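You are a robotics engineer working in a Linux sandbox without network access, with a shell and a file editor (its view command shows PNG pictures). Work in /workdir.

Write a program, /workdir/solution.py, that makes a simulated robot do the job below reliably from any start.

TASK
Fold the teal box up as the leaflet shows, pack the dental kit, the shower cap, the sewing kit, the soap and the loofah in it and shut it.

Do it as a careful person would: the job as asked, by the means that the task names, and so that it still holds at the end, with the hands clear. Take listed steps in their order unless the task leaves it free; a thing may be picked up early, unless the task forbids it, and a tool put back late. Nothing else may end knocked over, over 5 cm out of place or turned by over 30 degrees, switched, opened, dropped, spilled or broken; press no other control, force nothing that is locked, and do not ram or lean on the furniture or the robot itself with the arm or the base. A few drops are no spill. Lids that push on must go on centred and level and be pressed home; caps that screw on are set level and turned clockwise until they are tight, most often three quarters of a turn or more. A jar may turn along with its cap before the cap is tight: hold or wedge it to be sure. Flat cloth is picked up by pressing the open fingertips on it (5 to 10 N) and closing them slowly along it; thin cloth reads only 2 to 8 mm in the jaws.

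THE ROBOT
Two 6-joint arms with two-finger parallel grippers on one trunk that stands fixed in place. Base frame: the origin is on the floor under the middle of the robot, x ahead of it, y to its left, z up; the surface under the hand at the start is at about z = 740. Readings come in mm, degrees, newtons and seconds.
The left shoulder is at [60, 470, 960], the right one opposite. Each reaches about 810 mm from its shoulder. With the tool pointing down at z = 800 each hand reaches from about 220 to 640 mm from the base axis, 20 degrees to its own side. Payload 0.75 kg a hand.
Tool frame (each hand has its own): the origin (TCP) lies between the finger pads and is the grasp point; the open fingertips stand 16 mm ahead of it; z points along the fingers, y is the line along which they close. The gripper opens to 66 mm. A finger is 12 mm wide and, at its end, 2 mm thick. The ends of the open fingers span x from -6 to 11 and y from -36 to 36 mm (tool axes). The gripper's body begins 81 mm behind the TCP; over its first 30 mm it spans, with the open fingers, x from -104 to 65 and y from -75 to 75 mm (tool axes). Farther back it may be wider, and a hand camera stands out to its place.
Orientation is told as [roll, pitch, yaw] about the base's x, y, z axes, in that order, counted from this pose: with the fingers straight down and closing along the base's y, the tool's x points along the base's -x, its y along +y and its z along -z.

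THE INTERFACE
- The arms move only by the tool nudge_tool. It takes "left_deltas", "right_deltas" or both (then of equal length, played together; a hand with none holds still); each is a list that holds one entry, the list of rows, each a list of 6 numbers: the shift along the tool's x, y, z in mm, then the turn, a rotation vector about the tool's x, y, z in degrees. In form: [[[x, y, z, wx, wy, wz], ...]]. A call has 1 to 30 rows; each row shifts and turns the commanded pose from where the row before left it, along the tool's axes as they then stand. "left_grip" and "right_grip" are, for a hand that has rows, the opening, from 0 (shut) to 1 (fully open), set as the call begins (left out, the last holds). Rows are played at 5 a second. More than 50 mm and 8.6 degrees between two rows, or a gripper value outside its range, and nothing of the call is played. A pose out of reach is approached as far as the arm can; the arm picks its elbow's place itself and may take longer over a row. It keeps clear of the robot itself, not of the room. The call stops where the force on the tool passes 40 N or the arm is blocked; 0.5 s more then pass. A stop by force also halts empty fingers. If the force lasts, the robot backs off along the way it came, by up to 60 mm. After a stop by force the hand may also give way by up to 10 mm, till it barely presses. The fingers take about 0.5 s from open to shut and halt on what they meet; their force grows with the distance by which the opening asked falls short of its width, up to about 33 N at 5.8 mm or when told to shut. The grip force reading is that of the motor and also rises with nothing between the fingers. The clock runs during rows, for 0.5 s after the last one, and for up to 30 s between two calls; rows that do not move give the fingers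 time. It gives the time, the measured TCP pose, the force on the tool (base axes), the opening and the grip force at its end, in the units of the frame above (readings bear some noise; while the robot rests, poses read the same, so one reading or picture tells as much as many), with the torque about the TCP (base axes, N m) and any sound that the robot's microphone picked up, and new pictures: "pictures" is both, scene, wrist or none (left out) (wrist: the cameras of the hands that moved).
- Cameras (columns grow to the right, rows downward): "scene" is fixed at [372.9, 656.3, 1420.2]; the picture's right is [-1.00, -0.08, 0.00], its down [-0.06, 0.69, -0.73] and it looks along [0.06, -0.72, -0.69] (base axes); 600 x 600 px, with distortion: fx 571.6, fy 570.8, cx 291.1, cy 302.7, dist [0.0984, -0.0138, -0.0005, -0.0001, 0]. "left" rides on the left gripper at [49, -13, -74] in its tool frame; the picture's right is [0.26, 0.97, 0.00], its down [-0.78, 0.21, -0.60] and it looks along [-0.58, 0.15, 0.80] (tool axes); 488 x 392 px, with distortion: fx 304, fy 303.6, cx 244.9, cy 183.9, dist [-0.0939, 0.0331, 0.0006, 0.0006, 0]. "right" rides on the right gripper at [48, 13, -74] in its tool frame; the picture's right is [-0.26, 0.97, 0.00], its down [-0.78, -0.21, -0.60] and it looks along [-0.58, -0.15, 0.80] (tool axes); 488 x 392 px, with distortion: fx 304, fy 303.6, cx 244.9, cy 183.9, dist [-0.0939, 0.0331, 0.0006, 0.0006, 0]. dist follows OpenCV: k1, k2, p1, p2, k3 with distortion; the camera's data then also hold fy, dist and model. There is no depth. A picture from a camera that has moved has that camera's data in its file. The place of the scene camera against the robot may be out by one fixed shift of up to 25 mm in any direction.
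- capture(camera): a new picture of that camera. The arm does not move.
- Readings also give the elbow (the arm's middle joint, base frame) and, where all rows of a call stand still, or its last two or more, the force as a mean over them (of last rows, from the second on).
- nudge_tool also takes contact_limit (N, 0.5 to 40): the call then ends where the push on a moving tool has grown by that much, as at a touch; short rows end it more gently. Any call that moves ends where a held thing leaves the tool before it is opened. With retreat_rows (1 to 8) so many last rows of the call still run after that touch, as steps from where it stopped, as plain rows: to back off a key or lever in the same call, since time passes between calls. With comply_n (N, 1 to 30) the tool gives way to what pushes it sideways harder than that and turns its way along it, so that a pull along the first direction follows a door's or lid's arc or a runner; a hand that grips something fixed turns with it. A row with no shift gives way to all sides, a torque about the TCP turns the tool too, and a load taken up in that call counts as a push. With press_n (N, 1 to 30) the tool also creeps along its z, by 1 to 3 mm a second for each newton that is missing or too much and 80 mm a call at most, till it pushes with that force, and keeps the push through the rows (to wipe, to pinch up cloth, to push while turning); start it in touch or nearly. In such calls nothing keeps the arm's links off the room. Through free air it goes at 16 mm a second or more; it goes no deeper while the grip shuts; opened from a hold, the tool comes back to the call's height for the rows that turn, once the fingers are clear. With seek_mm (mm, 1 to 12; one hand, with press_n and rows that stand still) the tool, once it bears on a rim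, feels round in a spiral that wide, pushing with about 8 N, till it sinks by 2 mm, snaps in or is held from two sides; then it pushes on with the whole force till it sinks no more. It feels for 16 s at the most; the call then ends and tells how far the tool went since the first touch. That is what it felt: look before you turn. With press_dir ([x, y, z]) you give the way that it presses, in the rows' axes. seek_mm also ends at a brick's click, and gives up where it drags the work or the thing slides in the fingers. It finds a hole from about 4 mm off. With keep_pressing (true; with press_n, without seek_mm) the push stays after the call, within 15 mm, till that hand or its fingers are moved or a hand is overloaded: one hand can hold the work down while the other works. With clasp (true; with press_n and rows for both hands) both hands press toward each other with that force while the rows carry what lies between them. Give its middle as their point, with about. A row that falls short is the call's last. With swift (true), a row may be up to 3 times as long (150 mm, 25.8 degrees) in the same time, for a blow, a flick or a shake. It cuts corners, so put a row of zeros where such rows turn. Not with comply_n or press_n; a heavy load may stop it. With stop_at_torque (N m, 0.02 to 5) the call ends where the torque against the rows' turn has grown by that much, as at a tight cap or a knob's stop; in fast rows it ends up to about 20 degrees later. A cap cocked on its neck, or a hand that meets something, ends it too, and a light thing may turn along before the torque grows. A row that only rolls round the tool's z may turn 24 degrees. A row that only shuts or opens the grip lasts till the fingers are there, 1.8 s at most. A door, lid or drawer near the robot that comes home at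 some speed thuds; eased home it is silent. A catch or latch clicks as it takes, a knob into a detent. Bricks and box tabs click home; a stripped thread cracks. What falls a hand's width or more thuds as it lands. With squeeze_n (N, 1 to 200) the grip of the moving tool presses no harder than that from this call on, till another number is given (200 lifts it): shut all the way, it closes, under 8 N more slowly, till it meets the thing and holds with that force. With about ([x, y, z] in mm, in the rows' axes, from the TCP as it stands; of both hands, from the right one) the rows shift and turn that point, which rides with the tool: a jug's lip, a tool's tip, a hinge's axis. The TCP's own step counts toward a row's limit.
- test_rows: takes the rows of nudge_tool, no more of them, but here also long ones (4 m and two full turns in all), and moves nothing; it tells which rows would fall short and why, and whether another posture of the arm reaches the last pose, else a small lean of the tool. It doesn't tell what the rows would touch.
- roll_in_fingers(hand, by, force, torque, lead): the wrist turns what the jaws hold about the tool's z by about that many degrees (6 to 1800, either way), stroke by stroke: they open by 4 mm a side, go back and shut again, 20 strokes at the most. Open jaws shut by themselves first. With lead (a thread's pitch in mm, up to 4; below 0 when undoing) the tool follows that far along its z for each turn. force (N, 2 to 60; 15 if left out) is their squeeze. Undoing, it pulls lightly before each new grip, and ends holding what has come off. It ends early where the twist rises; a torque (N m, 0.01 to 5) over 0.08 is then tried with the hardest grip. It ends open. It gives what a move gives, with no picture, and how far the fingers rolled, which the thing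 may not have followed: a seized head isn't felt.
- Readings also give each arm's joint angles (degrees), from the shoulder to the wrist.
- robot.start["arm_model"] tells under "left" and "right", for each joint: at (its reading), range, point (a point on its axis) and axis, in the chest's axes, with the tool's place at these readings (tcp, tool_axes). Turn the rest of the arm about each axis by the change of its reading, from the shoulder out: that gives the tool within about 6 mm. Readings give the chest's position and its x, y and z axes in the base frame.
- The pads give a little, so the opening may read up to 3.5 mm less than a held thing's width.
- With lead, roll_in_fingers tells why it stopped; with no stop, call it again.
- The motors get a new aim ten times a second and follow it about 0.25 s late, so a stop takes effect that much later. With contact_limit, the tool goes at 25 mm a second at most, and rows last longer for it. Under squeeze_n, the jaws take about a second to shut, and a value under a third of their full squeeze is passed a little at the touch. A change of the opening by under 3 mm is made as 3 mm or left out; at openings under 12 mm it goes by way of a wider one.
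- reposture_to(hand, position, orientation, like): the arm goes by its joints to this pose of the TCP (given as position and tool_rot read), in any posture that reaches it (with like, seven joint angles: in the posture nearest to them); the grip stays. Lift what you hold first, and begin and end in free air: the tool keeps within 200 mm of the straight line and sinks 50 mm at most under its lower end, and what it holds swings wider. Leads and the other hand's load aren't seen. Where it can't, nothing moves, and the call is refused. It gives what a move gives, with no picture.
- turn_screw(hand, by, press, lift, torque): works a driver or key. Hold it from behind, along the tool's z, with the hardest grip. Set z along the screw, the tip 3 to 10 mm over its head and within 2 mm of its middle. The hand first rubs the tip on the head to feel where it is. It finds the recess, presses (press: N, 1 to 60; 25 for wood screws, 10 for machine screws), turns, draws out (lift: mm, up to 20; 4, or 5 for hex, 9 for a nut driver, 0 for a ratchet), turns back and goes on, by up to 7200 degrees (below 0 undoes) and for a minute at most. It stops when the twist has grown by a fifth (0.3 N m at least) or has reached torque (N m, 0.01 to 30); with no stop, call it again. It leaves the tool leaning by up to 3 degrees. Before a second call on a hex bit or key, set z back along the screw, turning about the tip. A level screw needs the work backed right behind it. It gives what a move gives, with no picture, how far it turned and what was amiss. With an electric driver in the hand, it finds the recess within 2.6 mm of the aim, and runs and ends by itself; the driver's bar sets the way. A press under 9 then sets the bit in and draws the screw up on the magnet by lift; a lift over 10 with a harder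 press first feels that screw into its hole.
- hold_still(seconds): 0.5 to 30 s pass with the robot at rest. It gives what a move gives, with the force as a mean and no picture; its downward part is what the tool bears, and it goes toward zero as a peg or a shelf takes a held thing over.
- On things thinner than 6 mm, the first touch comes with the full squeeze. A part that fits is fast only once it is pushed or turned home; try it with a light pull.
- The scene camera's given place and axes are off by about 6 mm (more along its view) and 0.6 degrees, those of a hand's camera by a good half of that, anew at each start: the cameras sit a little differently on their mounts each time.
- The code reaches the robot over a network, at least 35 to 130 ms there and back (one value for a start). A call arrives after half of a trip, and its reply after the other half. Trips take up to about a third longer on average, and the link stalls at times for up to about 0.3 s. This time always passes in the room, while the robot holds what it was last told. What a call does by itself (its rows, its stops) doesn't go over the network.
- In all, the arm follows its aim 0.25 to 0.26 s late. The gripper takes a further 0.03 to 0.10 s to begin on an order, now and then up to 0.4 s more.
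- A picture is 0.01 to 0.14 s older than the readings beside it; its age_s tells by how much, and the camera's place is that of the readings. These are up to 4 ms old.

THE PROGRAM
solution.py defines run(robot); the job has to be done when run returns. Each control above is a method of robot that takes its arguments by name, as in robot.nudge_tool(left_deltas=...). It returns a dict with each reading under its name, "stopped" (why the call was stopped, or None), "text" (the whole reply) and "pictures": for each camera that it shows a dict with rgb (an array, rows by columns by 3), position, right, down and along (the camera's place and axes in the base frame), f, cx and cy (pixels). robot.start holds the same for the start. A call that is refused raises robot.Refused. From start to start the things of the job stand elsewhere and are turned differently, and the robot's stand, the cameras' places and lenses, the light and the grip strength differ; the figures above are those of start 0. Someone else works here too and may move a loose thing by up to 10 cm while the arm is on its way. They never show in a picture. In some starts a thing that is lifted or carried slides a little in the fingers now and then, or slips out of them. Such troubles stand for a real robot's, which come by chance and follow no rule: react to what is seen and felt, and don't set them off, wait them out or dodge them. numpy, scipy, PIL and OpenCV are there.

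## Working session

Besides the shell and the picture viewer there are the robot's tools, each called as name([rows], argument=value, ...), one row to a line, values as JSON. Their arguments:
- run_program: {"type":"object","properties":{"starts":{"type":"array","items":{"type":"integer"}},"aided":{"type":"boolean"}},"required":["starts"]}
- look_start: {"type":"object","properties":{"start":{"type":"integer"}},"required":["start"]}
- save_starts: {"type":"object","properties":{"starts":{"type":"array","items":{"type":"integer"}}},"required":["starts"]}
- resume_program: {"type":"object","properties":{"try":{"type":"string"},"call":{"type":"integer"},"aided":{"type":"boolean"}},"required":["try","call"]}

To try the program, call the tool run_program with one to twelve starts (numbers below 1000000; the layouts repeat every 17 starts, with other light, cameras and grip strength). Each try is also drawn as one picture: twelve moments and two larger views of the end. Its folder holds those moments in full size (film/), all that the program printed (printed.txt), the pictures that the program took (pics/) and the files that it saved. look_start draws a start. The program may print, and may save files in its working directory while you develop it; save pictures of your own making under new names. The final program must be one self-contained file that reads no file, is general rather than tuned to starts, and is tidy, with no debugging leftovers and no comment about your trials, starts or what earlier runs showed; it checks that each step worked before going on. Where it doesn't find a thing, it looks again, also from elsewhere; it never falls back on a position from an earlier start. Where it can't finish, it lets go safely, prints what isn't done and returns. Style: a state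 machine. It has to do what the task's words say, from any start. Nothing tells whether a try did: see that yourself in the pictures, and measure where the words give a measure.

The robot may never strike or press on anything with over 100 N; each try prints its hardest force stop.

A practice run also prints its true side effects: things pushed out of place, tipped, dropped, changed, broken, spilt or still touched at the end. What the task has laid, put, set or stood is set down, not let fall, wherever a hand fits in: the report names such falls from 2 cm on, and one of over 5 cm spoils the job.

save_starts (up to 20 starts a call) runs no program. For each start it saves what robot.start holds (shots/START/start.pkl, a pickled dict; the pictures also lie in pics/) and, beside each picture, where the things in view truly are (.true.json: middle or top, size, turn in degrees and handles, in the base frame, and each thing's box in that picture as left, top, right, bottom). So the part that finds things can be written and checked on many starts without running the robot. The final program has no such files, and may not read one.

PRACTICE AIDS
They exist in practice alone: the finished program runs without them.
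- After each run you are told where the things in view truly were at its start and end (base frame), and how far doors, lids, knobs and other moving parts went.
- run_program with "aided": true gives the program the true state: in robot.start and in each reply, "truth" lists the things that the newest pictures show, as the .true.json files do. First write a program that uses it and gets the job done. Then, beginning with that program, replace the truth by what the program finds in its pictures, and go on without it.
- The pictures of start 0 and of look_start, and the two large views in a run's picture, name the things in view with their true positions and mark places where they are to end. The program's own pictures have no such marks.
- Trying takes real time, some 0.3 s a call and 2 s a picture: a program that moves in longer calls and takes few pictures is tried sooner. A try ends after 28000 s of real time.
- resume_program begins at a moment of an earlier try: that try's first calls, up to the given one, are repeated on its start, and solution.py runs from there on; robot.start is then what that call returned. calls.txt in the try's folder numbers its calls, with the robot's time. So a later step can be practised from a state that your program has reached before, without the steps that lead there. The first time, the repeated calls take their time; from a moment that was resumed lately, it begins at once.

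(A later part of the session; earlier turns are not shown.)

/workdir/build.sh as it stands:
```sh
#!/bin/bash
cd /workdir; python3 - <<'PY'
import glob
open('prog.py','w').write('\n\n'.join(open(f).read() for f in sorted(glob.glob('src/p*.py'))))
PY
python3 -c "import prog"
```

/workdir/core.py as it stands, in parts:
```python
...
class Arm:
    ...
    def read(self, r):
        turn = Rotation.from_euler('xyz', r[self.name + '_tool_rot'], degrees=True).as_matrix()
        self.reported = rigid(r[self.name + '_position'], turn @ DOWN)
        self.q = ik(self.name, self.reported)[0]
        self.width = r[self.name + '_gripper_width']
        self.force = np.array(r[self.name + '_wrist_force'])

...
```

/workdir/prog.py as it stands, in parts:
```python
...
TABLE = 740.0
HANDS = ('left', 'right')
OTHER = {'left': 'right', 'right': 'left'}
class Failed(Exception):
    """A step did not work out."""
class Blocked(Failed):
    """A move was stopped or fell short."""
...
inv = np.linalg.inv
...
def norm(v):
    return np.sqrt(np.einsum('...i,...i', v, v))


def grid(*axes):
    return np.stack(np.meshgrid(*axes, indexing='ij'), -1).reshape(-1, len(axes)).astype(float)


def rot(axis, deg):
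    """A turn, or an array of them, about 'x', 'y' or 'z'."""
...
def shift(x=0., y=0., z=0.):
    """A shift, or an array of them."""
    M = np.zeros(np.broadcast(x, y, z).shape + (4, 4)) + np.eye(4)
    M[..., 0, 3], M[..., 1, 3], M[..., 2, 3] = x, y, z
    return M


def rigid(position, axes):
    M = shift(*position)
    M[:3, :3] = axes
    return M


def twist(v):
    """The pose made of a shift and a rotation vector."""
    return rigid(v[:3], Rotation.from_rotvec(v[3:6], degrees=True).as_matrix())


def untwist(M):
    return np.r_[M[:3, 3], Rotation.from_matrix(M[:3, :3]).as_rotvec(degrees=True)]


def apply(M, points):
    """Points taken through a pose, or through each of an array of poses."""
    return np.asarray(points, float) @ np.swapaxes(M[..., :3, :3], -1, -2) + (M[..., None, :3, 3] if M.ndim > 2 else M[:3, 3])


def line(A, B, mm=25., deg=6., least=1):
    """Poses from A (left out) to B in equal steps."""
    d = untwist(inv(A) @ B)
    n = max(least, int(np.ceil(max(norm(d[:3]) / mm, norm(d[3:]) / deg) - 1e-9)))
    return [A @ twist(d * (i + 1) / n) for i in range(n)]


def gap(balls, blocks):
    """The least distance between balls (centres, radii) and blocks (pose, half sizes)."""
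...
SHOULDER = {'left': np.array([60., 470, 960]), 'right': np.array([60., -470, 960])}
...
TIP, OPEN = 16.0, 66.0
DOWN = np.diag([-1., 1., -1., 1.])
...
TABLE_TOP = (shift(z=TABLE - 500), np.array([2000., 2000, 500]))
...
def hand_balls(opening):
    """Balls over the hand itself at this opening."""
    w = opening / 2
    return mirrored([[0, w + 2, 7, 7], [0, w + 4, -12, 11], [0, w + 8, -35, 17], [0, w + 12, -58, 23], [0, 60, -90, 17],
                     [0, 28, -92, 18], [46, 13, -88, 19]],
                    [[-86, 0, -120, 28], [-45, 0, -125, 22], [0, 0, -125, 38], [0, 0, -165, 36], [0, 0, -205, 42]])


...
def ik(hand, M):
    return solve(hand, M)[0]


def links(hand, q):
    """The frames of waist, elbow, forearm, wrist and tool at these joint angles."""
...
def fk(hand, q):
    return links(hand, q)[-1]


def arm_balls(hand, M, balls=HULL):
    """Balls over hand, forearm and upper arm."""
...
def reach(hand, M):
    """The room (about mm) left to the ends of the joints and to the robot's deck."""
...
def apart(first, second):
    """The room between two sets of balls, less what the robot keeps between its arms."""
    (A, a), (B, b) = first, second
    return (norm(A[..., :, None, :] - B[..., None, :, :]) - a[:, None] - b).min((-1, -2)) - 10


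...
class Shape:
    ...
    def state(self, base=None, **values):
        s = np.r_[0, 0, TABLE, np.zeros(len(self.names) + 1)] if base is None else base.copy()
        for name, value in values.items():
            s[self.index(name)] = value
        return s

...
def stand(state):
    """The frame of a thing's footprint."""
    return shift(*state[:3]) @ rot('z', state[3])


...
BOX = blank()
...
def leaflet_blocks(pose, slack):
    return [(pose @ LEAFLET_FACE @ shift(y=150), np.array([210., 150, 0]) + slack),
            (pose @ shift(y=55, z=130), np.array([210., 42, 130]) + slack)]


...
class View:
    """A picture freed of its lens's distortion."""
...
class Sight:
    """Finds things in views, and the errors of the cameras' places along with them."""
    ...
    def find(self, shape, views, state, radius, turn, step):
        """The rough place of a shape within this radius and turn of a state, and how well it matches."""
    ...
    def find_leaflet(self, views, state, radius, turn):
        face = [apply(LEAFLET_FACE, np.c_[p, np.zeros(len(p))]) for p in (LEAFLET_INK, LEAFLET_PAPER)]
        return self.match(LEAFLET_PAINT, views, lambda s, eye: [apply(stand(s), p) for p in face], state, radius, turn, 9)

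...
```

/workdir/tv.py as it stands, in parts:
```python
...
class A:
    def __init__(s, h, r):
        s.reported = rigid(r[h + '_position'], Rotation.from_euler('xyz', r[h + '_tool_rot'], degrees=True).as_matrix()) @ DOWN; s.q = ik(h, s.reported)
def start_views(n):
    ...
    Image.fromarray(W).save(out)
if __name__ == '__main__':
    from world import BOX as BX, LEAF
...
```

```bash
cd /workdir && df -h . | tail -1 && cat > src/p4_motion.py <<'EOF'
# ------------------------------------------------------------------ moving

MID = (0, 0, TIP)
NO_LOAD = (0, 0, 0, *MID)


class Arm:
    """Turns wanted true tool poses and pushes into commands for soft joints with friction."""
    FRICTION = np.array([.17, .71, .48, .2, .23, .19])
    SAG = np.array([0, -.16, -.07, -.3, -.5, 0])
    STIFFNESS = np.radians([90, 255, 250, 45, 70, 20]) * 1000

    def __init__(self, name, reading):
        self.name = name
        self.offsets = np.zeros(6)
        self.opening = OPEN
        self.read(reading)
        self.restart()

    def read(self, reading):
        turn = Rotation.from_euler('xyz', reading[self.name + '_tool_rot'], degrees=True).as_matrix()
        self.reported = rigid(reading[self.name + '_position'], turn) @ DOWN
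        self.q = ik(self.name, self.reported)
        self.width = reading[self.name + '_gripper_width']

    def restart(self):
        """After a stop the robot goes on from where it is."""
        self.command = self.reported
        self.aim = self.pose()
        self.bias = np.zeros(3)
        self.way = np.zeros(6)
        self.load = np.array(NO_LOAD, float)
        self.last = self.q.copy()

    def pose(self):
        return fk(self.name, self.q + self.offsets)

    def error(self):
        return self.pose()[:3, 3] - self.aim[:3, 3]

    def setpoint(self, M, load):
        """The command that brings the tool to M while it pushes with a load (force, point in the tool frame)."""
        q = ik(self.name, shift(*self.bias) @ M)
        waist, elbow, fore, wrist, tool = links(self.name, q)
        points = np.array([F[:3, 3] for F in (waist, waist, elbow, fore, fore, fore)])
        axes = np.array([F[:3, k] for F, k in ((waist, 2), (waist, 1), (waist, 1), (fore, 2), (fore, 1), (tool, 2))])
        masses = ((points[0] + points[2]) / 2, .8, 2), ((points[2] + points[3]) / 2, .7, 3), (points[3] + M[:3, :3] @ [-6, 0, 80], .8, 6)
        weight = sum(kg * np.cross(at - points, [0, 0, -9.81e-3]) * (np.arange(6) < n)[:, None] for at, kg, n in masses)
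        give = np.cross(axes, apply(M, load[3:]) - points) @ load[:3] / self.STIFFNESS
        q -= self.offsets
        moved = abs(q - self.last) > .06
        self.way = np.where(moved, np.sign(q - self.last), self.way)
        self.last = np.where(moved, q, self.last)
        return fk(self.name, q + give + self.SAG * (weight * axes).sum(1) + self.FRICTION * self.way)

    def commands(self, path, load):
        """Commands along a path, over which the load changes evenly to the given one."""
        begin = self.load
        self.load = begin if load is None else np.array(load, float)
        out = [self.command]
        for i, M in enumerate(path):
            out += line(out[-1], self.setpoint(M, begin + (self.load - begin) * (i + 1) / len(path)), 49, 8.5)
        self.aim = path[-1]
        return out[1:]


def route(hand, A, B, room, wanted=22):
    """Rows from A to B that keep room(poses) at the wanted mm, or at what the ends have; None if there are none."""
    rng = np.random.default_rng(0)
    t = np.linspace(0, 1, 25)[:, None]
    lifts = np.array([0, 40, 90, 150, 220])[:, None] * np.linspace(0, 1, 7)
    up, down = ik(hand, shift(z=lifts) @ A), ik(hand, shift(z=lifts[:, ::-1]) @ B)
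    swerves = np.r_[np.zeros((1, 6)), rng.normal(size=(40, 6)) * [16, 12, 12, 20, 15, 30] * rng.uniform(.3, 1.3, (40, 1))]
    tries = np.array([np.r_[u[:-1], u[-1] + t * (d[0] - u[-1]) + np.sin(np.pi * t) * s, d[1:]] for u, d in zip(up, down) for s in swerves])
    poses = fk(hand, tries)
    turn = np.degrees(np.arccos(np.clip((np.einsum('...ij,...ij', poses[:, 1:, :3, :3], poses[:, :-1, :3, :3]) - 1) / 2, -1, 1)))
    rows = np.cumsum(np.c_[np.zeros(len(tries)), np.maximum(norm(np.diff(poses[..., :3, 3], axis=1)) / 42, turn / 7.6) + 1e-6], 1)
    first, last = room(np.array([A, B]))
    need = np.minimum(wanted, np.minimum(first + 3 * rows, last + 3 * (rows[:, -1:] - rows)) - 2)
    for batch in np.split(np.argsort(rows[:, -1]), [2, 12, 50]):
        for k in batch[(room(poses[batch]) >= need[batch]).all(1)][:1]:
            at = np.linspace(0, rows[k, -1], int(rows[k, -1]) + 2)[1:]
            return list(fk(hand, np.column_stack([np.interp(at, rows[k], q) for q in tries[k].T])))


class Hands:
    """Both arms, with the cameras."""

    def __init__(self, robot):
        self.robot = robot
        self.arm = {h: Arm(h, robot.start) for h in HANDS}
        self.cargo = {h: np.zeros((0, 4)) for h in HANDS}
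        self.take(robot.start)
        self.mount = {v.camera: v.mount for v in self.views if v.camera in HANDS}

    def take(self, reply):
        self.reply = reply
        if 'left_position' in reply:
            for arm in self.arm.values():
                arm.read(reply)
        self.views = [View(c, p, self.arm.get(c)) for c, p in (reply.get('pictures') or {}).items()]
        return reply

    def capture(self, *cameras):
        views = []
        for camera in cameras:
            self.take(self.robot.capture(camera=camera))
            views += self.views
        return views

    def settle(self, hand):
        """Makes the robot's command known: a move by the joints ends with it at the measured pose."""
        r = self.reply
        self.take(self.robot.reposture_to(hand=hand, position=list(np.add(r[hand + '_position'], [0, 0, 10])),
                                          orientation=r[hand + '_tool_rot'], like=r[hand + '_joint angles']))
        self.arm[hand].restart()

    def move(self, paths, loads={}, grips={}, **options):
        """Plays a path for each given hand; raises Blocked where the robot stops."""
        commands = {h: self.arm[h].commands(path, loads.get(h)) for h, path in paths.items()}
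        n = max(map(len, commands.values()))
        for i in range(0, n, 30):
            args = dict(options)
            for h, c in commands.items():
                arm = self.arm[h]
                c = [arm.command] + (c + c[-1:] * (n - len(c)))[i:i + 30]
                args[h + '_deltas'] = [[untwist(inv(A) @ B).tolist() for A, B in zip(c, c[1:])]]
                arm.command = c[-1]
                if grips.get(h) is not None:
                    args[h + '_grip'] = grips[h] / OPEN
                    arm.opening = grips[h]
            reply = self.take(self.robot.nudge_tool(**args))
            if reply['stopped'] or 'out of reach' in reply['text']:
                for h in paths:
                    self.arm[h].restart()
                raise Blocked(reply['stopped'] or 'out of reach')
        return reply

    def go(self, hand, *goals, mm=25., deg=6., least=1, load=None, grip=None, **options):
        """Takes one hand through some poses in straight lines."""
        path = [self.arm[hand].aim]
        for goal in goals:
            path += line(path[-1], goal, mm, deg, least)
        return self.move({hand: path[1:]}, {hand: load}, {hand: grip}, **options)

    def stay(self, hand, rows, **options):
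        return self.go(hand, self.arm[hand].aim, least=rows, **options)

    def room(self, hand, poses, blocks, other=None, opening=OPEN):
        """How far (mm) a hand at these poses keeps from its limits, the blocks and the other arm."""
        balls = arm_balls(hand, poses, np.r_[hand_balls(opening), self.cargo[hand]])
        room = np.minimum(reach(hand, poses) + 8, gap(balls, blocks + [TABLE_TOP]))
        if other is not None:
            room = np.minimum(room, apart(arm_balls(hand, poses), arm_balls(OTHER[hand], other)) + 8)
        return room

    def travel(self, goals, blocks, grips={}):
        """Takes one hand or both through free air to their goals: together if they can, else in turn."""
        now = {h: self.arm[h].aim for h in HANDS}
        opening = {h: max(self.arm[h].opening, grips.get(h, 0)) for h in HANDS}

        def way(h, other):
            return route(h, now[h], goals[h], lambda poses: self.room(h, poses, blocks, other, opening[h]))

        def plans():
            if len(goals) == 2:
                paths = {h: way(h, None) for h in HANDS}
                if all(paths.values()):
                    n = max(map(len, paths.values()))
                    balls = [arm_balls(h, np.array(p + p[-1:] * (n - len(p)))) for h, p in paths.items()]
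                    room = apart(*balls)
                    if room.min() >= min(25, room[0] - 1, room[-1] - 1):
                        yield [paths]
                for h, g in OTHER.items():
                    yield [{h: way(h, now[g])}, {g: way(g, goals[h])}]
            else:
                yield [{h: way(h, now[OTHER[h]]) for h in goals}]

        for plan in plans():
            if all(all(paths.values()) for paths in plan):
                for paths in plan:
                    self.move({h: p + p[-1:] for h, p in paths.items()}, dict.fromkeys(paths, NO_LOAD), grips)
                for h in goals:
                    self.arm[h].bias -= self.arm[h].error()
                return
        raise Failed('no free way for the ' + ' and '.join(goals) + ' hand')

    def outlooks(self, hand, target, distances):
        """Tool poses from which the hand's camera looks down at a point."""
        heading, lean, spin, distance = grid(range(0, 360, 45), (8, 25, 42), range(0, 360, 30), distances).T
        M = rot('z', heading) @ rot('y', lean) @ rot('z', spin) @ DOWN
        camera = M @ self.mount[hand]
        M[:, :3, 3] = target - camera[:, :3, 3] - distance[:, None] * camera[:, :3, 2]
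        return M[camera[:, 2, 2] < -.55]

    def effort(self, hand, poses):
        """About how many rows it takes to get to these poses."""
        arm = self.arm[hand]
        return (abs(ik(hand, poses) - ik(hand, arm.aim)) / [5, 5, 6, 9, 8, 8]).max(-1)
EOF
cat > src/p5_job.py <<'EOF'
# ------------------------------------------------------------------ the job

class Job:
    def __init__(self, robot):
        self.hands, self.sight = Hands(robot), Sight()
        self.box, self.board, self.items = None, None, {}
        self.fixtures = []

    def blocks(self):
        """All that a travelling hand has to keep clear of."""
        return self.fixtures + BOX.blocks(self.box)

    def survey(self):
        hands, sight = self.hands, self.sight
        views = hands.views
        leaflet, _ = sight.find_leaflet(views, np.array([650, 50, TABLE, -90]), 560, 90)
        self.fixtures = leaflet_blocks(stand(leaflet), 35) + [(shift(z=TABLE), np.array([2000, 2000, 50]))]
        self.box, _ = sight.find(BOX, views, BOX.state(x=380, y=50), 330, 180, 22)
        for h in HANDS:
            hands.settle(h)
        been = {h: [] for h in HANDS}
        for y in (0, -150, 50, -250, -50, 0):
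            target, goals = apply(stand(self.box), (0, y, 0)), {}
            for h in ('right', 'left'):
                poses = hands.outlooks(h, target, (300, 420))
                poses = poses[hands.room(h, poses, self.blocks(), goals.get(OTHER[h])) > 35]
                q = ik(h, poses) * [1, 1, 1, 1, 1, .5]
                novelty = np.min([norm(q - p) for p in been[h]], 0) if been[h] else 0
                k = np.argmax(novelty - 2 * hands.effort(h, poses))
                goals[h] = poses[k]
                been[h].append(q[k])
            hands.travel(goals, self.blocks())
            views = views + hands.capture(*HANDS, 'scene')


def run(robot):
    Job(robot).survey()
EOF
./build.sh
cat > fake.py <<'EOF'
"""Kinematic stand-in for the robot: no pictures after the start."""
import prog, pickle, numpy as np
from prog import *
class Fake:
    class Refused(Exception): pass
    def __init__(s, n):
        s.start = pickle.load(open(f'/workdir/shots/{n % 17}/start.pkl', 'rb')); s.t = 0; s.calls = 0
        s.cmd = {h: Arm(h, s.start).reported for h in HANDS}; s.w = {h: 66. for h in HANDS}; s.trace = []
    def reply(s):
        s.calls += 1; r = dict(s.start, pictures={}, text='', stopped=None, time=s.t)
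        for h, M in s.cmd.items():
            r[h + '_position'] = M[:3, 3].tolist(); r[h + '_tool_rot'] = Rotation.from_matrix((M @ DOWN)[:3, :3]).as_euler('xyz', degrees=True).tolist(); r[h + '_gripper_width'] = s.w[h]
        return r
    def capture(s, camera): return s.reply()
    def reposture_to(s, **k): return s.reply()
    def nudge_tool(s, **k):
        for h in HANDS:
            for row in k.get(h + '_deltas', [[]])[0]:
                assert norm(np.array(row[:3])) <= 50 and norm(np.array(row[3:])) <= 8.6
                s.cmd[h] = s.cmd[h] @ twist(np.array(row)); n = len(k[h + '_deltas'][0])
            if h + '_grip' in k: s.w[h] = 66 * k[h + '_grip']
        s.t += .2 * n + .6
        return s.reply()
if __name__ == '__main__':
    import time
    for n in range(17):
        r = Fake(n); t = time.time()
        try: prog.run(r)
        except Failed as e: print(e)
        print(n, 'sim %.0f calls %d cpu %.1f' % (r.t, r.calls, time.time() - t))
EOF
python3 fake.py
```

```text
/dev/vda        252G  1.9G   80G   3% /
0 sim 39 calls 29 cpu 1.1
no free way for the right and left hand
1 sim 26 calls 24 cpu 2.0
2 sim 30 calls 27 cpu 1.1
3 sim 29 calls 29 cpu 1.5
4 sim 26 calls 26 cpu 1.0
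5 sim 29 calls 28 cpu 1.1
6 sim 33 calls 28 cpu 1.1
7 sim 42 calls 31 cpu 1.6
8 sim 35 calls 29 cpu 1.6
9 sim 36 calls 28 cpu 1.0
10 sim 34 calls 28 cpu 1.0
11 sim 18 calls 26 cpu 1.0
12 sim 28 calls 28 cpu 1.1
13 sim 29 calls 28 cpu 1.6
14 sim 23 calls 27 cpu 1.0
15 sim 33 calls 28 cpu 1.1
16 sim 20 calls 26 cpu 1.0
```

```bash
cd /workdir && python3 - <<'EOF'
s=open('src/p4_motion.py').read()
s=s.replace('''    def travel(self, goals, blocks, grips={}):
        """Takes one hand or both through free air to their goals: together if they can, else in turn."""''','''    def rest(self, hand, blocks):
        """A pose on the hand's own side, out of the other's way."""
        x, y, z, spin = grid((270, 330, 400), (260, 340, 420, 500), (930, 1000), range(0, 360, 30)).T
        poses = shift(x, y * np.sign(SHOULDER[hand][1]), z) @ rot('z', spin) @ DOWN
        return poses[np.argmax(np.minimum(self.room(hand, poses, blocks), 40) + y / 30 - self.effort(hand, poses) / 4)]

    def travel(self, goals, blocks, grips={}):
        """Takes one hand or both through free air to their goals, by way of their rests if need be."""
        if self.cross(goals, blocks, grips):
            return
        for h in goals:
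            self.cross({h: self.rest(h, blocks)}, blocks, {})
        if not self.cross(goals, blocks, grips):
            raise Failed('no free way for the ' + ' and '.join(goals) + ' hand')

    def cross(self, goals, blocks, grips):
        """Moves the hands together if they can, else in turn; tells whether there was a way."""''')
s=s.replace('''                return
        raise Failed('no free way for the ' + ' and '.join(goals) + ' hand')

    def outlooks''','''                return True
        return False

    def outlooks''')
open('src/p4_motion.py','w').write(s)
EOF
./build.sh; python3 fake.py | head -3
cat > rec.py <<'EOF'
"""Development wrapper: records replies, logs truth, saves and resumes the job."""
import sys, pickle, time, cv2, numpy as np, traceback
np.set_printoptions(precision=1, suppress=True, linewidth=220)
class Rec:
    def __init__(s, robot):
        s.robot, s.start, s.Refused, s.log, s.truth, s.calls, s.t0 = robot, robot.start, robot.Refused, [], {}, 0, time.time()
        s.keep('start', {}, robot.start)
    def keep(s, name, args, r):
        s.now = {t['name'].replace('teal box ', ''): t for t in r.get('truth') or []}; s.truth.update(s.now)
        pics = {c: dict(p, rgb=cv2.imencode('.png', p['rgb'])[1]) for c, p in (r.get('pictures') or {}).items()}
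        s.log.append((s.calls, name, {k: v for k, v in args.items() if 'deltas' not in k}, dict(r, pictures=pics), time.time() - s.t0))
    def __getattr__(s, name):
        def call(**args):
            r = getattr(s.robot, name)(**args); s.calls += 1; s.keep(name, args, r); return r
        return call
    def dump(s): pickle.dump(s.log, open('rec.pkl', 'wb'))
def load(d):
    log = pickle.load(open(f'/workdir/runs/{d}/rec.pkl', 'rb'))
    for l in log:
        for p in l[3]['pictures'].values(): p['rgb'] = cv2.imdecode(p['rgb'], 1)
    return log
EOF
cat > solution.py <<'EOF'
import sys, time
sys.path.insert(0, '/workdir')
import prog, rec
def run(robot):
    r = rec.Rec(robot); t = time.time()
    try: prog.run(r)
    finally: r.dump(); print('real', t % 10000, time.time() - t, 'sim', r.log[-4][3].get('time'))
EOF
```

```text
0 sim 39 calls 29 cpu 1.2
1 sim 38 calls 30 cpu 2.1
2 sim 30 calls 27 cpu 1.1
```

run_program(starts=[0,2,9,11,12,16], aided=true)

```text
start 0: the program crashed; ended at 1 s after 1 calls; force stops 0; side effects: none; picture: runs/059_start0/film.png
truly, at the start (base frame, mm): teal box middle [330.0, 3.0, 741.0], turned -4.0 degrees; dental kit middle [268.0, -315.0, 758.0], turned 85.0 degrees; teal box inside top [330.0, 5.0, 743.0], turned -4.0 degrees; shower cap middle [346.0, -369.0, 758.0], turned 85.0 degrees; sewing kit middle [353.0, -274.0, 756.0], turned 85.0 degrees; soap middle [433.0, -376.0, 757.0], turned 85.0 degrees; loofah middle [441.0, -281.0, 759.0], turned 85.0 degrees; sundries board middle [359.0, -322.0, 744.0], turned 85.0 degrees; teal box left side middle [203.0, 12.0, 741.0], turned to 0.0 degrees (shut 90.0, open 0.0); teal box front wall middle [322.0, -109.0, 741.0], turned to -0.0 degrees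 (shut 90.0, open 0.0); teal box left front ear middle [195.0, -100.0, 741.0], turned to -0.0 degrees (shut 90.0, open 0.0); teal box wall top middle [320.0, -138.0, 741.0], turned to -0.0 degrees (shut 90.0, open 0.0); teal box back wall middle [338.0, 115.0, 741.0], turned to -0.0 degrees (shut 90.0, open 0.0); teal box inner wall middle [318.0, -166.0, 741.0], turned to -0.0 degrees (shut 90.0, open 0.0); teal box left back ear middle [212.0, 123.0, 741.0], turned to 0.0 degrees (shut 90.0, open 0.0); teal box right side middle [457.0, -6.0, 741.0], turned to 0.0 degrees (shut 90.0, open 0.0)
truly, at the end (base frame, mm): teal box middle [330.0, 3.0, 741.0], turned -4.0 degrees; dental kit middle [268.0, -315.0, 758.0], turned 85.0 degrees; teal box inside top [330.0, 5.0, 743.0], turned -4.0 degrees; shower cap middle [346.0, -369.0, 758.0], turned 85.0 degrees; sewing kit middle [353.0, -274.0, 756.0], turned 85.0 degrees; soap middle [433.0, -376.0, 757.0], turned 85.0 degrees; loofah middle [441.0, -281.0, 759.0], turned 85.0 degrees; sundries board middle [359.0, -322.0, 744.0], turned 85.0 degrees; teal box left side middle [203.0, 12.0, 741.0], turned to 0.0 degrees (shut 90.0, open 0.0); teal box front wall middle [322.0, -109.0, 741.0], turned to -0.0 degrees (shut 90.0, open 0.0); teal box left front ear middle [195.0, -100.0, 741.0], turned to -0.0 degrees (shut 90.0, open 0.0); teal box wall top middle [320.0, -138.0, 741.0], turned to -0.0 degrees (shut 90.0, open 0.0); teal box back wall middle [338.0, 115.0, 741.0], turned to -0.0 degrees (shut 90.0, open 0.0); teal box inner wall middle [318.0, -166.0, 741.0], turned to -0.0 degrees (shut 90.0, open 0.0); teal box left back ear middle [212.0, 123.0, 741.0], turned to 0.0 degrees (shut 90.0, open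 0.0); teal box right side middle [457.0, -6.0, 741.0], turned to 0.0 degrees (shut 90.0, open 0.0)
truly, parts that move: teal box left side turns from 90 (shut) to 0 (open) degrees: 0 at the start, 0 to 0 on the way, 0 at the end; teal box front wall turns from 90 (shut) to 0 (open) degrees: -0 at the start, -0 to -0 on the way, -0 at the end; teal box left front ear turns from 90 (shut) to 0 (open) degrees: -0 at the start, -0 to -0 on the way, -0 at the end; teal box wall top turns from 90 (shut) to 0 (open) degrees: -0 at the start, -0 to -0 on the way, -0 at the end; teal box back wall turns from 90 (shut) to 0 (open) degrees: -0 at the start, -0 to -0 on the way, -0 at the end; teal box inner wall turns from 90 (shut) to 0 (open) degrees: -0 at the start, -0 to -0 on the way, -0 at the end; teal box left back ear turns from 90 (shut) to 0 (open) degrees: 0 at the start, 0 to 0 on the way, 0 at the end; teal box right side turns from 90 (shut) to 0 (open) degrees: 0 at the start, 0 to 0 on the way, 0 at the end
Traceback (most recent call last):
  File "solution.py", line 6, in run
    try: prog.run(r)
         ~~~~~~~~^^^
  File "/workdir/prog.py", line 752, in run
    Job(robot).survey()
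    ~~~~~~~~~~~~~~~~~^^
  File "/workdir/prog.py", line 735, in survey
    hands.settle(h)
    ~~~~~~~~~~~~^^^
  File "/workdir/prog.py", line 613, in settle
    self.take(self.robot.reposture_to(hand=hand, position=list(np.add(r[hand + '_position'], [0, 0, 10])),
              ~~~~~~~~~~~~~~~~~~~~~~~^^^^^^^^^^^^^^^^^^^^^^^^^^^^^^^^^^^^^^^^^^^^^^^^^^^^^^^^^^^^^^^^^^^^^
  File "/workdir/rec.py", line 14, in call
    r = getattr(s.robot, name)(**args); s.calls += 1; s.keep(name, args, r); return r
Refused: it found no way there; nothing moved

During handling of the above exception, another exception occurred:

Traceback (most recent call last):
  File "solution.py", line 7, in run
    finally: r.dump(); print('real', t % 10000, time.time() - t, 'sim', r.log[-4][3].get('time'))
                                                                        ~~~~~^^^^
IndexError: list index out of range

start 2: the program crashed; ended at 12 s after 11 calls; force stops 0; side effects: none; picture: runs/059_start2/film.png
truly, at the start (base frame, mm): teal box middle [274.0, 194.0, 741.0], turned 43.0 degrees; dental kit middle [569.0, 12.0, 758.0], turned -25.0 degrees; teal box inside top [273.0, 196.0, 743.0], turned 43.0 degrees; shower cap middle [490.0, -42.0, 758.0], turned -25.0 degrees; sewing kit middle [577.0, -82.0, 756.0], turned -25.0 degrees; soap middle [453.0, -122.0, 757.0], turned -25.0 degrees; loofah middle [540.0, -162.0, 759.0], turned -25.0 degrees; teal box front wall middle [350.0, 112.0, 741.0], turned to -0.0 degrees (shut 90.0, open 0.0); teal box wall top middle [370.0, 91.0, 741.0], turned to -0.0 degrees (shut 90.0, open 0.0); teal box left front ear middle [257.0, 26.0, 741.0], turned to -0.0 degrees (shut 90.0, open 0.0); teal box inner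 wall middle [389.0, 70.0, 741.0], turned to -0.0 degrees (shut 90.0, open 0.0); teal box right front ear middle [444.0, 198.0, 741.0], turned to -0.0 degrees (shut 90.0, open 0.0); teal box left side middle [181.0, 108.0, 741.0], turned to 0.0 degrees (shut 90.0, open 0.0); sundries board middle [530.0, -71.0, 744.0], turned -25.0 degrees; teal box right side middle [368.0, 281.0, 741.0], turned to 0.0 degrees (shut 90.0, open 0.0); teal box back wall middle [198.0, 277.0, 741.0], turned to -0.0 degrees (shut 90.0, open 0.0)
truly, at the end (base frame, mm): teal box middle [274.0, 194.0, 741.0], turned 43.0 degrees; dental kit middle [569.0, 12.0, 758.0], turned -25.0 degrees; teal box inside top [273.0, 196.0, 743.0], turned 43.0 degrees; shower cap middle [490.0, -42.0, 758.0], turned -25.0 degrees; sewing kit middle [577.0, -82.0, 756.0], turned -25.0 degrees; soap middle [453.0, -122.0, 757.0], turned -25.0 degrees; loofah middle [540.0, -162.0, 759.0], turned -25.0 degrees; teal box lid middle [126.0, 356.0, 741.0], turned to 0.0 degrees (shut 90.0, open 0.0); teal box left front ear middle [257.0, 26.0, 741.0], turned to -0.0 degrees (shut 90.0, open 0.0); teal box back wall middle [198.0, 277.0, 741.0], turned to -0.0 degrees (shut 90.0, open 0.0); teal box right lid wing middle [209.0, 437.0, 741.0], turned to 0.0 degrees (shut 90.0, open 0.0); teal box inner wall middle [389.0, 70.0, 741.0], turned to -0.0 degrees (shut 90.0, open 0.0); teal box wall top middle [370.0, 91.0, 741.0], turned to -0.0 degrees (shut 90.0, open 0.0); teal box front wall middle [350.0, 112.0, 741.0], turned to -0.0 degrees (shut 90.0, open 0.0); teal box left side middle [181.0, 108.0, 741.0], turned to 0.0 degrees (shut 90.0, open 0.0); teal box right back ear middle [292.0, 363.0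, 741.0], turned to 0.0 degrees (shut 90.0, open 0.0)
truly, parts that move: teal box front wall turns from 90 (shut) to 0 (open) degrees: -0 at the start, -0 to -0 on the way, -0 at the end; teal box wall top turns from 90 (shut) to 0 (open) degrees: -0 at the start, -0 to -0 on the way, -0 at the end; teal box left front ear turns from 90 (shut) to 0 (open) degrees: -0 at the start, -0 to -0 on the way, -0 at the end; teal box inner wall turns from 90 (shut) to 0 (open) degrees: -0 at the start, -0 to -0 on the way, -0 at the end; teal box right front ear turns from 90 (shut) to 0 (open) degrees: -0 at the start, -0 to -0 on the way, -0 at the end; teal box left side turns from 90 (shut) to 0 (open) degrees: 0 at the start, 0 to 0 on the way, 0 at the end; teal box right side turns from 90 (shut) to 0 (open) degrees: 0 at the start, 0 to 0 on the way, 0 at the end; teal box back wall turns from 90 (shut) to 0 (open) degrees: -0 at the start, -0 to -0 on the way, -0 at the end
real 1297.4211609363556 16.303301334381104 sim None
Traceback (most recent call last):
  File "solution.py", line 6, in run
    try: prog.run(r)
         ~~~~~~~~^^^
  File "/workdir/prog.py", line 752, in run
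    Job(robot).survey()
    ~~~~~~~~~~~~~~~~~^^
  File "/workdir/prog.py", line 747, in survey
    hands.travel(goals, self.blocks())
    ~~~~~~~~~~~~^^^^^^^^^^^^^^^^^^^^^^
  File "/workdir/prog.py", line 664, in travel
    if self.cross(goals, blocks, grips):
       ~~~~~~~~~~^^^^^^^^^^^^^^^^^^^^^^
  File "/workdir/prog.py", line 696, in cross
    self.move({h: p + p[-1:] for h, p in paths.items()}, dict.fromkeys(paths, NO_LOAD), grips)
    ~~~~~~~~~^^^^^^^^^^^^^^^^^^^^^^^^^^^^^^^^^^^^^^^^^^^^^^^^^^^^^^^^^^^^^^^^^^^^^^^^^^^^^^^^^
  File "/workdir/prog.py", line 635, in move
    raise Blocked(reply['stopped'] or 'out of reach')
prog.Blocked: out of reach

start 9: the program ran to its end; ended at 39 s after 28 calls; force stops 0; side effects: none; picture: runs/059_start9/film.png
truly, at the start (base frame, mm): teal box middle [312.0, 274.0, 741.0], turned 55.0 degrees; dental kit middle [627.0, 40.0, 758.0], turned -68.0 degrees; teal box inside top [311.0, 275.0, 743.0], turned 55.0 degrees; shower cap middle [533.0, 54.0, 758.0], turned -68.0 degrees; sewing kit middle [569.0, -35.0, 756.0], turned -68.0 degrees; soap middle [451.0, 21.0, 757.0], turned -68.0 degrees; loofah middle [487.0, -68.0, 759.0], turned -68.0 degrees; teal box front wall middle [404.0, 209.0, 741.0], turned to -0.0 degrees (shut 90.0, open 0.0); teal box wall top middle [427.0, 192.0, 741.0], turned to -0.0 degrees (shut 90.0, open 0.0); teal box inner wall middle [451.0, 176.0, 741.0], turned to -0.0 degrees (shut 90.0, open 0.0); teal box left front ear middle [330.0, 106.0, 741.0], turned to -0.0 degrees (shut 90.0, open 0.0); teal box left side middle [239.0, 171.0, 741.0], turned to 0.0 degrees (shut 90.0, open 0.0); teal box right front ear middle [478.0, 312.0, 741.0], turned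 to -0.0 degrees (shut 90.0, open 0.0); teal box right side middle [386.0, 378.0, 741.0], turned to 0.0 degrees (shut 90.0, open 0.0); teal box back wall middle [221.0, 339.0, 741.0], turned to -0.0 degrees (shut 90.0, open 0.0); teal box right back ear middle [295.0, 443.0, 741.0], turned to 0.0 degrees (shut 90.0, open 0.0)
truly, at the end (base frame, mm): teal box middle [312.0, 274.0, 741.0], turned 55.0 degrees; dental kit middle [627.0, 40.0, 758.0], turned -68.0 degrees; teal box inside top [311.0, 275.0, 743.0], turned 55.0 degrees; shower cap middle [533.0, 54.0, 758.0], turned -68.0 degrees; sewing kit middle [569.0, -35.0, 756.0], turned -68.0 degrees; soap middle [451.0, 21.0, 757.0], turned -68.0 degrees; loofah middle [487.0, -68.0, 759.0], turned -68.0 degrees; teal box right back ear middle [295.0, 443.0, 741.0], turned to 0.0 degrees (shut 90.0, open 0.0); teal box left front ear middle [330.0, 106.0, 741.0], turned to -0.0 degrees (shut 90.0, open 0.0); teal box right side middle [386.0, 378.0, 741.0], turned to 0.0 degrees (shut 90.0, open 0.0); teal box front wall middle [404.0, 209.0, 741.0], turned to -0.0 degrees (shut 90.0, open 0.0); teal box wall top middle [427.0, 192.0, 741.0], turned to -0.0 degrees (shut 90.0, open 0.0); teal box inner wall middle [451.0, 176.0, 741.0], turned to -0.0 degrees (shut 90.0, open 0.0); teal box left side middle [239.0, 171.0, 741.0], turned to 0.0 degrees (shut 90.0, open 0.0); teal box right lid wing middle [199.0, 499.0, 741.0], turned to 0.0 degrees (shut 90.0, open 0.0); teal box right front ear middle [478.0, 312.0, 741.0], turned to -0.0 degrees (shut 90.0, open 0.0)
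truly, parts that move: teal box front wall turns from 90 (shut) to 0 (open) degrees: -0 at the start, -0 to -0 on the way, -0 at the end; teal box wall top turns from 90 (shut) to 0 (open) degrees: -0 at the start, -0 to -0 on the way, -0 at the end; teal box inner wall turns from 90 (shut) to 0 (open) degrees: -0 at the start, -0 to -0 on the way, -0 at the end; teal box left front ear turns from 90 (shut) to 0 (open) degrees: -0 at the start, -0 to -0 on the way, -0 at the end; teal box left side turns from 90 (shut) to 0 (open) degrees: 0 at the start, 0 to 0 on the way, 0 at the end; teal box right front ear turns from 90 (shut) to 0 (open) degrees: -0 at the start, -0 to -0 on the way, -0 at the end; teal box right side turns from 90 (shut) to 0 (open) degrees: 0 at the start, 0 to 0 on the way, 0 at the end; teal box back wall turns from 90 (shut) to 0 (open) degrees: -0 at the start, -0 to -0 on the way, -0 at the end
real 1298.3871352672577 42.32898283004761 sim 39.0

start 11: the program ran to its end; ended at 24 s after 26 calls; force stops 0; side effects: none; picture: runs/059_start11/film.png
truly, at the start (base frame, mm): teal box middle [308.0, 230.0, 741.0], turned 29.0 degrees; dental kit middle [623.0, -179.0, 758.0], turned -139.0 degrees; teal box inside top [308.0, 232.0, 743.0], turned 29.0 degrees; shower cap middle [607.0, -85.0, 758.0], turned -139.0 degrees; sewing kit middle [534.0, -148.0, 756.0], turned -139.0 degrees; soap middle [549.0, -19.0, 757.0], turned -139.0 degrees; loofah middle [476.0, -81.0, 759.0], turned -139.0 degrees; teal box front wall middle [363.0, 132.0, 741.0], turned to -0.0 degrees (shut 90.0, open 0.0); teal box wall top middle [376.0, 107.0, 741.0], turned to -0.0 degrees (shut 90.0, open 0.0); teal box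 right front ear middle [474.0, 193.0, 741.0], turned to -0.0 degrees (shut 90.0, open 0.0); teal box inner wall middle [390.0, 82.0, 741.0], turned to -0.0 degrees (shut 90.0, open 0.0); teal box right side middle [420.0, 292.0, 741.0], turned to 0.0 degrees (shut 90.0, open 0.0); teal box left front ear middle [251.0, 71.0, 741.0], turned to -0.0 degrees (shut 90.0, open 0.0); teal box left side middle [197.0, 169.0, 741.0], turned to 0.0 degrees (shut 90.0, open 0.0); teal box back wall middle [254.0, 329.0, 741.0], turned to -0.0 degrees (shut 90.0, open 0.0); teal box right back ear middle [366.0, 389.0, 741.0], turned to 0.0 degrees (shut 90.0, open 0.0)
truly, at the end (base frame, mm): teal box middle [308.0, 230.0, 741.0], turned 29.0 degrees; dental kit middle [623.0, -179.0, 758.0], turned -139.0 degrees; teal box inside top [308.0, 232.0, 743.0], turned 29.0 degrees; shower cap middle [607.0, -85.0, 758.0], turned -139.0 degrees; sewing kit middle [534.0, -148.0, 756.0], turned -139.0 degrees; soap middle [549.0, -19.0, 757.0], turned -139.0 degrees; loofah middle [476.0, -81.0, 759.0], turned -139.0 degrees; teal box left front ear middle [251.0, 71.0, 741.0], turned to -0.0 degrees (shut 90.0, open 0.0); teal box left side middle [197.0, 169.0, 741.0], turned to 0.0 degrees (shut 90.0, open 0.0); teal box right side middle [420.0, 292.0, 741.0], turned to 0.0 degrees (shut 90.0, open 0.0); teal box front wall middle [363.0, 132.0, 741.0], turned to -0.0 degrees (shut 90.0, open 0.0); teal box wall top middle [376.0, 107.0, 741.0], turned to -0.0 degrees (shut 90.0, open 0.0); teal box left back ear middle [143.0, 267.0, 741.0], turned to 0.0 degrees (shut 90.0, open 0.0); teal box back wall middle [254.0, 329.0, 741.0], turned to -0.0 degrees (shut 90.0,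 open 0.0); teal box inner wall middle [390.0, 82.0, 741.0], turned to -0.0 degrees (shut 90.0, open 0.0); teal box right front ear middle [474.0, 193.0, 741.0], turned to -0.0 degrees (shut 90.0, open 0.0)
truly, parts that move: teal box front wall turns from 90 (shut) to 0 (open) degrees: -0 at the start, -0 to -0 on the way, -0 at the end; teal box wall top turns from 90 (shut) to 0 (open) degrees: -0 at the start, -0 to -0 on the way, -0 at the end; teal box right front ear turns from 90 (shut) to 0 (open) degrees: -0 at the start, -0 to -0 on the way, -0 at the end; teal box inner wall turns from 90 (shut) to 0 (open) degrees: -0 at the start, -0 to -0 on the way, -0 at the end; teal box right side turns from 90 (shut) to 0 (open) degrees: 0 at the start, 0 to 0 on the way, 0 at the end; teal box left front ear turns from 90 (shut) to 0 (open) degrees: -0 at the start, -0 to -0 on the way, -0 at the end; teal box left side turns from 90 (shut) to 0 (open) degrees: 0 at the start, 0 to 0 on the way, 0 at the end; teal box back wall turns from 90 (shut) to 0 (open) degrees: -0 at the start, -0 to -0 on the way, -0 at the end
real 1298.0622437000275 30.63441300392151 sim 23.6

start 12: the program crashed; ended at 16 s after 12 calls; force stops 0; side effects: none; picture: runs/059_start12/film.png
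truly, at the start (base frame, mm): teal box middle [296.0, 210.0, 741.0], turned 80.0 degrees; dental kit middle [514.0, -6.0, 758.0], turned 133.0 degrees; teal box inside top [294.0, 211.0, 743.0], turned 80.0 degrees; shower cap middle [607.0, 15.0, 758.0], turned 133.0 degrees; sewing kit middle [541.0, 85.0, 756.0], turned 133.0 degrees; soap middle [671.0, 75.0, 757.0], turned 133.0 degrees; loofah middle [606.0, 145.0, 759.0], turned 133.0 degrees; teal box right front ear middle [429.0, 316.0, 741.0], turned to -0.0 degrees (shut 90.0, open 0.0); teal box right side middle [318.0, 336.0, 741.0], turned to 0.0 degrees (shut 90.0, open 0.0); teal box front wall middle [406.0, 191.0, 741.0], turned to -0.0 degrees (shut 90.0, open 0.0); teal box wall top middle [435.0, 186.0, 741.0], turned to -0.0 degrees (shut 90.0, open 0.0); teal box inner wall middle [463.0, 181.0, 741.0], turned to -0.0 degrees (shut 90.0, open 0.0); welcome box leaflet middle [629.0, 454.0, 873.0], turned -48.0 degrees; teal box right back ear middle [208.0, 355.0, 741.0], turned to 0.0 degrees (shut 90.0, open 0.0); teal box back wall middle [185.0, 230.0, 741.0], turned to -0.0 degrees (shut 90.0, open 0.0); teal box left front ear middle [384.0, 66.0, 741.0], turned to -0.0 degrees (shut 90.0, open 0.0)
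truly, at the end (base frame, mm): teal box middle [296.0, 210.0, 741.0], turned 80.0 degrees; dental kit middle [514.0, -6.0, 758.0], turned 133.0 degrees; teal box inside top [294.0, 211.0, 743.0], turned 80.0 degrees; shower cap middle [607.0, 15.0, 758.0], turned 133.0 degrees; sewing kit middle [541.0, 85.0, 756.0], turned 133.0 degrees; soap middle [671.0, 75.0, 757.0], turned 133.0 degrees; loofah middle [606.0, 145.0, 759.0], turned 133.0 degrees; teal box left back ear middle [164.0, 105.0, 741.0], turned to 0.0 degrees (shut 90.0, open 0.0); teal box left side middle [274.0, 85.0, 741.0], turned to 0.0 degrees (shut 90.0, open 0.0); teal box right back ear middle [208.0, 355.0, 741.0], turned to 0.0 degrees (shut 90.0, open 0.0); teal box left front ear middle [384.0, 66.0, 741.0], turned to -0.0 degrees (shut 90.0, open 0.0); teal box back wall middle [185.0, 230.0, 741.0], turned to -0.0 degrees (shut 90.0, open 0.0); teal box lid middle [80.0, 249.0, 741.0], turned to -0.0 degrees (shut 90.0, open 0.0); teal box right side middle [318.0, 336.0, 741.0], turned to 0.0 degrees (shut 90.0, open 0.0); teal box front wall middle [406.0, 191.0, 741.0], turned to -0.0 degrees (shut 90.0, open 0.0); teal box wall top middle [435.0, 186.0, 741.0], turned to -0.0 degrees (shut 90.0, open 0.0)
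truly, parts that move: teal box right front ear turns from 90 (shut) to 0 (open) degrees: -0 at the start, -0 to -0 on the way, -0 at the end; teal box right side turns from 90 (shut) to 0 (open) degrees: 0 at the start, 0 to 0 on the way, 0 at the end; teal box front wall turns from 90 (shut) to 0 (open) degrees: -0 at the start, -0 to -0 on the way, -0 at the end; teal box wall top turns from 90 (shut) to 0 (open) degrees: -0 at the start, -0 to -0 on the way, -0 at the end; teal box inner wall turns from 90 (shut) to 0 (open) degrees: -0 at the start, -0 to -0 on the way, -0 at the end; teal box right back ear turns from 90 (shut) to 0 (open) degrees: 0 at the start, 0 to 0 on the way, 0 at the end; teal box back wall turns from 90 (shut) to 0 (open) degrees: -0 at the start, -0 to -0 on the way, -0 at the end; teal box left front ear turns from 90 (shut) to 0 (open) degrees: -0 at the start, -0 to -0 on the way, -0 at the end
real 1316.6544115543365 16.914611101150513 sim None
Traceback (most recent call last):
  File "solution.py", line 6, in run
    try: prog.run(r)
         ~~~~~~~~^^^
  File "/workdir/prog.py", line 752, in run
    Job(robot).survey()
    ~~~~~~~~~~~~~~~~~^^
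  File "/workdir/prog.py", line 747, in survey
    hands.travel(goals, self.blocks())
    ~~~~~~~~~~~~^^^^^^^^^^^^^^^^^^^^^^
  File "/workdir/prog.py", line 664, in travel
    if self.cross(goals, blocks, grips):
       ~~~~~~~~~~^^^^^^^^^^^^^^^^^^^^^^
  File "/workdir/prog.py", line 696, in cross
    self.move({h: p + p[-1:] for h, p in paths.items()}, dict.fromkeys(paths, NO_LOAD), grips)
    ~~~~~~~~~^^^^^^^^^^^^^^^^^^^^^^^^^^^^^^^^^^^^^^^^^^^^^^^^^^^^^^^^^^^^^^^^^^^^^^^^^^^^^^^^^
  File "/workdir/prog.py", line 635, in move
    raise Blocked(reply['stopped'] or 'out of reach')
prog.Blocked: out of reach

start 16: the program crashed; ended at 12 s after 11 calls; force stops 0; side effects: none; picture: runs/059_start16/film.png
truly, at the start (base frame, mm): teal box middle [304.0, 206.0, 741.0], turned 80.0 degrees; dental kit middle [636.0, -20.0, 758.0], turned -68.0 degrees; teal box inside top [303.0, 206.0, 743.0], turned 80.0 degrees; shower cap middle [542.0, -7.0, 758.0], turned -68.0 degrees; sewing kit middle [579.0, -96.0, 756.0], turned -68.0 degrees; soap middle [461.0, -41.0, 757.0], turned -68.0 degrees; loofah middle [497.0, -130.0, 759.0], turned -68.0 degrees; teal box left side middle [282.0, 80.0, 741.0], turned to 0.0 degrees (shut 90.0, open 0.0); teal box front wall middle [415.0, 186.0, 741.0], turned to -0.0 degrees (shut 90.0, open 0.0); teal box left front ear middle [393.0, 61.0, 741.0], turned to -0.0 degrees (shut 90.0, open 0.0); teal box wall top middle [443.0, 181.0, 741.0], turned to -0.0 degrees (shut 90.0, open 0.0); teal box back wall middle [194.0, 225.0, 741.0], turned to -0.0 degrees (shut 90.0, open 0.0); teal box left back ear middle [172.0, 100.0, 741.0], turned to 0.0 degrees (shut 90.0, open 0.0); teal box inner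 wall middle [471.0, 176.0, 741.0], turned to -0.0 degrees (shut 90.0, open 0.0); teal box right side middle [327.0, 331.0, 741.0], turned to 0.0 degrees (shut 90.0, open 0.0); sundries board middle [551.0, -56.0, 744.0], turned -68.0 degrees
truly, at the end (base frame, mm): teal box middle [304.0, 206.0, 741.0], turned 80.0 degrees; dental kit middle [636.0, -20.0, 758.0], turned -68.0 degrees; teal box inside top [303.0, 206.0, 743.0], turned 80.0 degrees; shower cap middle [542.0, -7.0, 758.0], turned -68.0 degrees; sewing kit middle [579.0, -96.0, 756.0], turned -68.0 degrees; soap middle [461.0, -41.0, 757.0], turned -68.0 degrees; loofah middle [497.0, -130.0, 759.0], turned -68.0 degrees; teal box right lid wing middle [106.0, 360.0, 741.0], turned to 0.0 degrees (shut 90.0, open 0.0); teal box right back ear middle [217.0, 350.0, 741.0], turned to 0.0 degrees (shut 90.0, open 0.0); teal box left side middle [282.0, 80.0, 741.0], turned to 0.0 degrees (shut 90.0, open 0.0); teal box lid middle [88.0, 244.0, 741.0], turned to -0.0 degrees (shut 90.0, open 0.0); teal box left front ear middle [393.0, 61.0, 741.0], turned to -0.0 degrees (shut 90.0, open 0.0); teal box back wall middle [194.0, 225.0, 741.0], turned to -0.0 degrees (shut 90.0, open 0.0); teal box left back ear middle [172.0, 100.0, 741.0], turned to 0.0 degrees (shut 90.0, open 0.0); teal box right side middle [327.0, 331.0, 741.0], turned to 0.0 degrees (shut 90.0, open 0.0); teal box front wall middle [415.0, 186.0, 741.0], turned to -0.0 degrees (shut 90.0, open 0.0)
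truly, parts that move: teal box left side turns from 90 (shut) to 0 (open) degrees: 0 at the start, 0 to 0 on the way, 0 at the end; teal box front wall turns from 90 (shut) to 0 (open) degrees: -0 at the start, -0 to -0 on the way, -0 at the end; teal box left front ear turns from 90 (shut) to 0 (open) degrees: -0 at the start, -0 to -0 on the way, -0 at the end; teal box wall top turns from 90 (shut) to 0 (open) degrees: -0 at the start, -0 to -0 on the way, -0 at the end; teal box back wall turns from 90 (shut) to 0 (open) degrees: -0 at the start, -0 to -0 on the way, -0 at the end; teal box left back ear turns from 90 (shut) to 0 (open) degrees: 0 at the start, 0 to 0 on the way, 0 at the end; teal box inner wall turns from 90 (shut) to 0 (open) degrees: -0 at the start, -0 to -0 on the way, -0 at the end; teal box right side turns from 90 (shut) to 0 (open) degrees: 0 at the start, 0 to 0 on the way, 0 at the end
real 1298.532527923584 14.194157838821411 sim None
Traceback (most recent call last):
  File "solution.py", line 6, in run
    try: prog.run(r)
         ~~~~~~~~^^^
  File "/workdir/prog.py", line 752, in run
    Job(robot).survey()
    ~~~~~~~~~~~~~~~~~^^
  File "/workdir/prog.py", line 747, in survey
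    hands.travel(goals, self.blocks())
    ~~~~~~~~~~~~^^^^^^^^^^^^^^^^^^^^^^
  File "/workdir/prog.py", line 664, in travel
    if self.cross(goals, blocks, grips):
       ~~~~~~~~~~^^^^^^^^^^^^^^^^^^^^^^
  File "/workdir/prog.py", line 696, in cross
    self.move({h: p + p[-1:] for h, p in paths.items()}, dict.fromkeys(paths, NO_LOAD), grips)
    ~~~~~~~~~^^^^^^^^^^^^^^^^^^^^^^^^^^^^^^^^^^^^^^^^^^^^^^^^^^^^^^^^^^^^^^^^^^^^^^^^^^^^^^^^^
  File "/workdir/prog.py", line 635, in move
    raise Blocked(reply['stopped'] or 'out of reach')
prog.Blocked: out of reach
```

```bash
cd /workdir && python3 -c "
from rec import *
from prog import *
for n in (2,12,16):
    L=load(f'059_start{n}')
    for l in L[1:3]+L[-1:]:
        r=l[3]; print(n,l[1],r['time'],[x for x in r['text'].split('\n') if not x.startswith(('left_','right_','chest','truth','time','pic'))])
    for h in HANDS: print(h,r[h+'_position'],r[h+'_joint angles'],Arm(h,r).q)
print({k:[(j['range']) for j in v['joints']] for k,v in L[0][3]['arm_model'].items() if k=='left'})
"
```

```text
2 reposture_to 1.6 []
2 reposture_to 2.5 []
2 nudge_tool 12.2 ["left hand out of reach, approached as far as the arm can: row 6 (row 6: the arm would meet the robot's body; short by 17.0 mm and 2.0 degrees)", "left joints allow a turn about the tool's z of: [0.0, -50.0]", "right joints allow a turn about the tool's z of: [230.0, -110.0]"]
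left [107.5, 353.5, 910.2] [108.8, -35.0, 0.0, 155.5, -25.5, 73.9, 22.6] [-108.8  -35.1  155.6   25.5   73.9  -22.7]
right [280.8, -45.7, 918.3] [68.3, 12.4, 0.0, 108.4, -26.8, 32.6, -58.6] [ 68.3  12.3 108.4 -26.7  32.7 -58.6]
12 reposture_to 1.4 []
12 reposture_to 2.3 []
12 nudge_tool 16.1 ["left hand out of reach, approached as far as the arm can: row 7 (row 7: the arm would meet the robot's body; short by 26.0 mm and 4.0 degrees)", "left joints allow a turn about the tool's z of: [0.0, -80.0]", "right joints allow a turn about the tool's z of: [150.0, -190.0]"]
left [137.6, 361.0, 970.5] [125.1, -34.0, 0.0, 154.1, -39.5, 96.6, 13.0] [-125.   -34.   154.2   39.5   96.5  -13.1]
right [188.2, 12.4, 890.3] [83.5, 29.1, 0.0, 84.1, -24.0, 62.8, 21.7] [ 83.5  29.   84.2 -24.1  62.7  21.8]
16 reposture_to 1.6 []
16 reposture_to 2.4 []
16 nudge_tool 12.1 ["left hand out of reach, approached as far as the arm can: row 8 (row 8: the arm would meet the robot's body; short by 27.0 mm and 4.0 degrees)", "left joints allow a turn about the tool's z of: [0.0, -20.0]", "right joints allow a turn about the tool's z of: [240.0, -100.0]"]
left [115.2, 387.3, 951.4] [121.1, -56.4, 0.0, 155.9, -26.8, 92.0, 33.6] [-121.1  -56.6  156.    26.8   92.   -33.6]
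right [299.3, -17.0, 963.5] [68.1, 11.0, 0.0, 105.3, -35.1, 27.6, -70.7] [ 68.1  10.9 105.4 -35.1  27.6 -70.7]Traceback (most recent call last):
  File "<string>", line 9, in <module>
    print({k:[(j['range']) for j in v['joints']] for k,v in L[0][3]['arm_model'].items() if k=='left'})
                                    ~^^^^^^^^^^
KeyError: 'joints'
```

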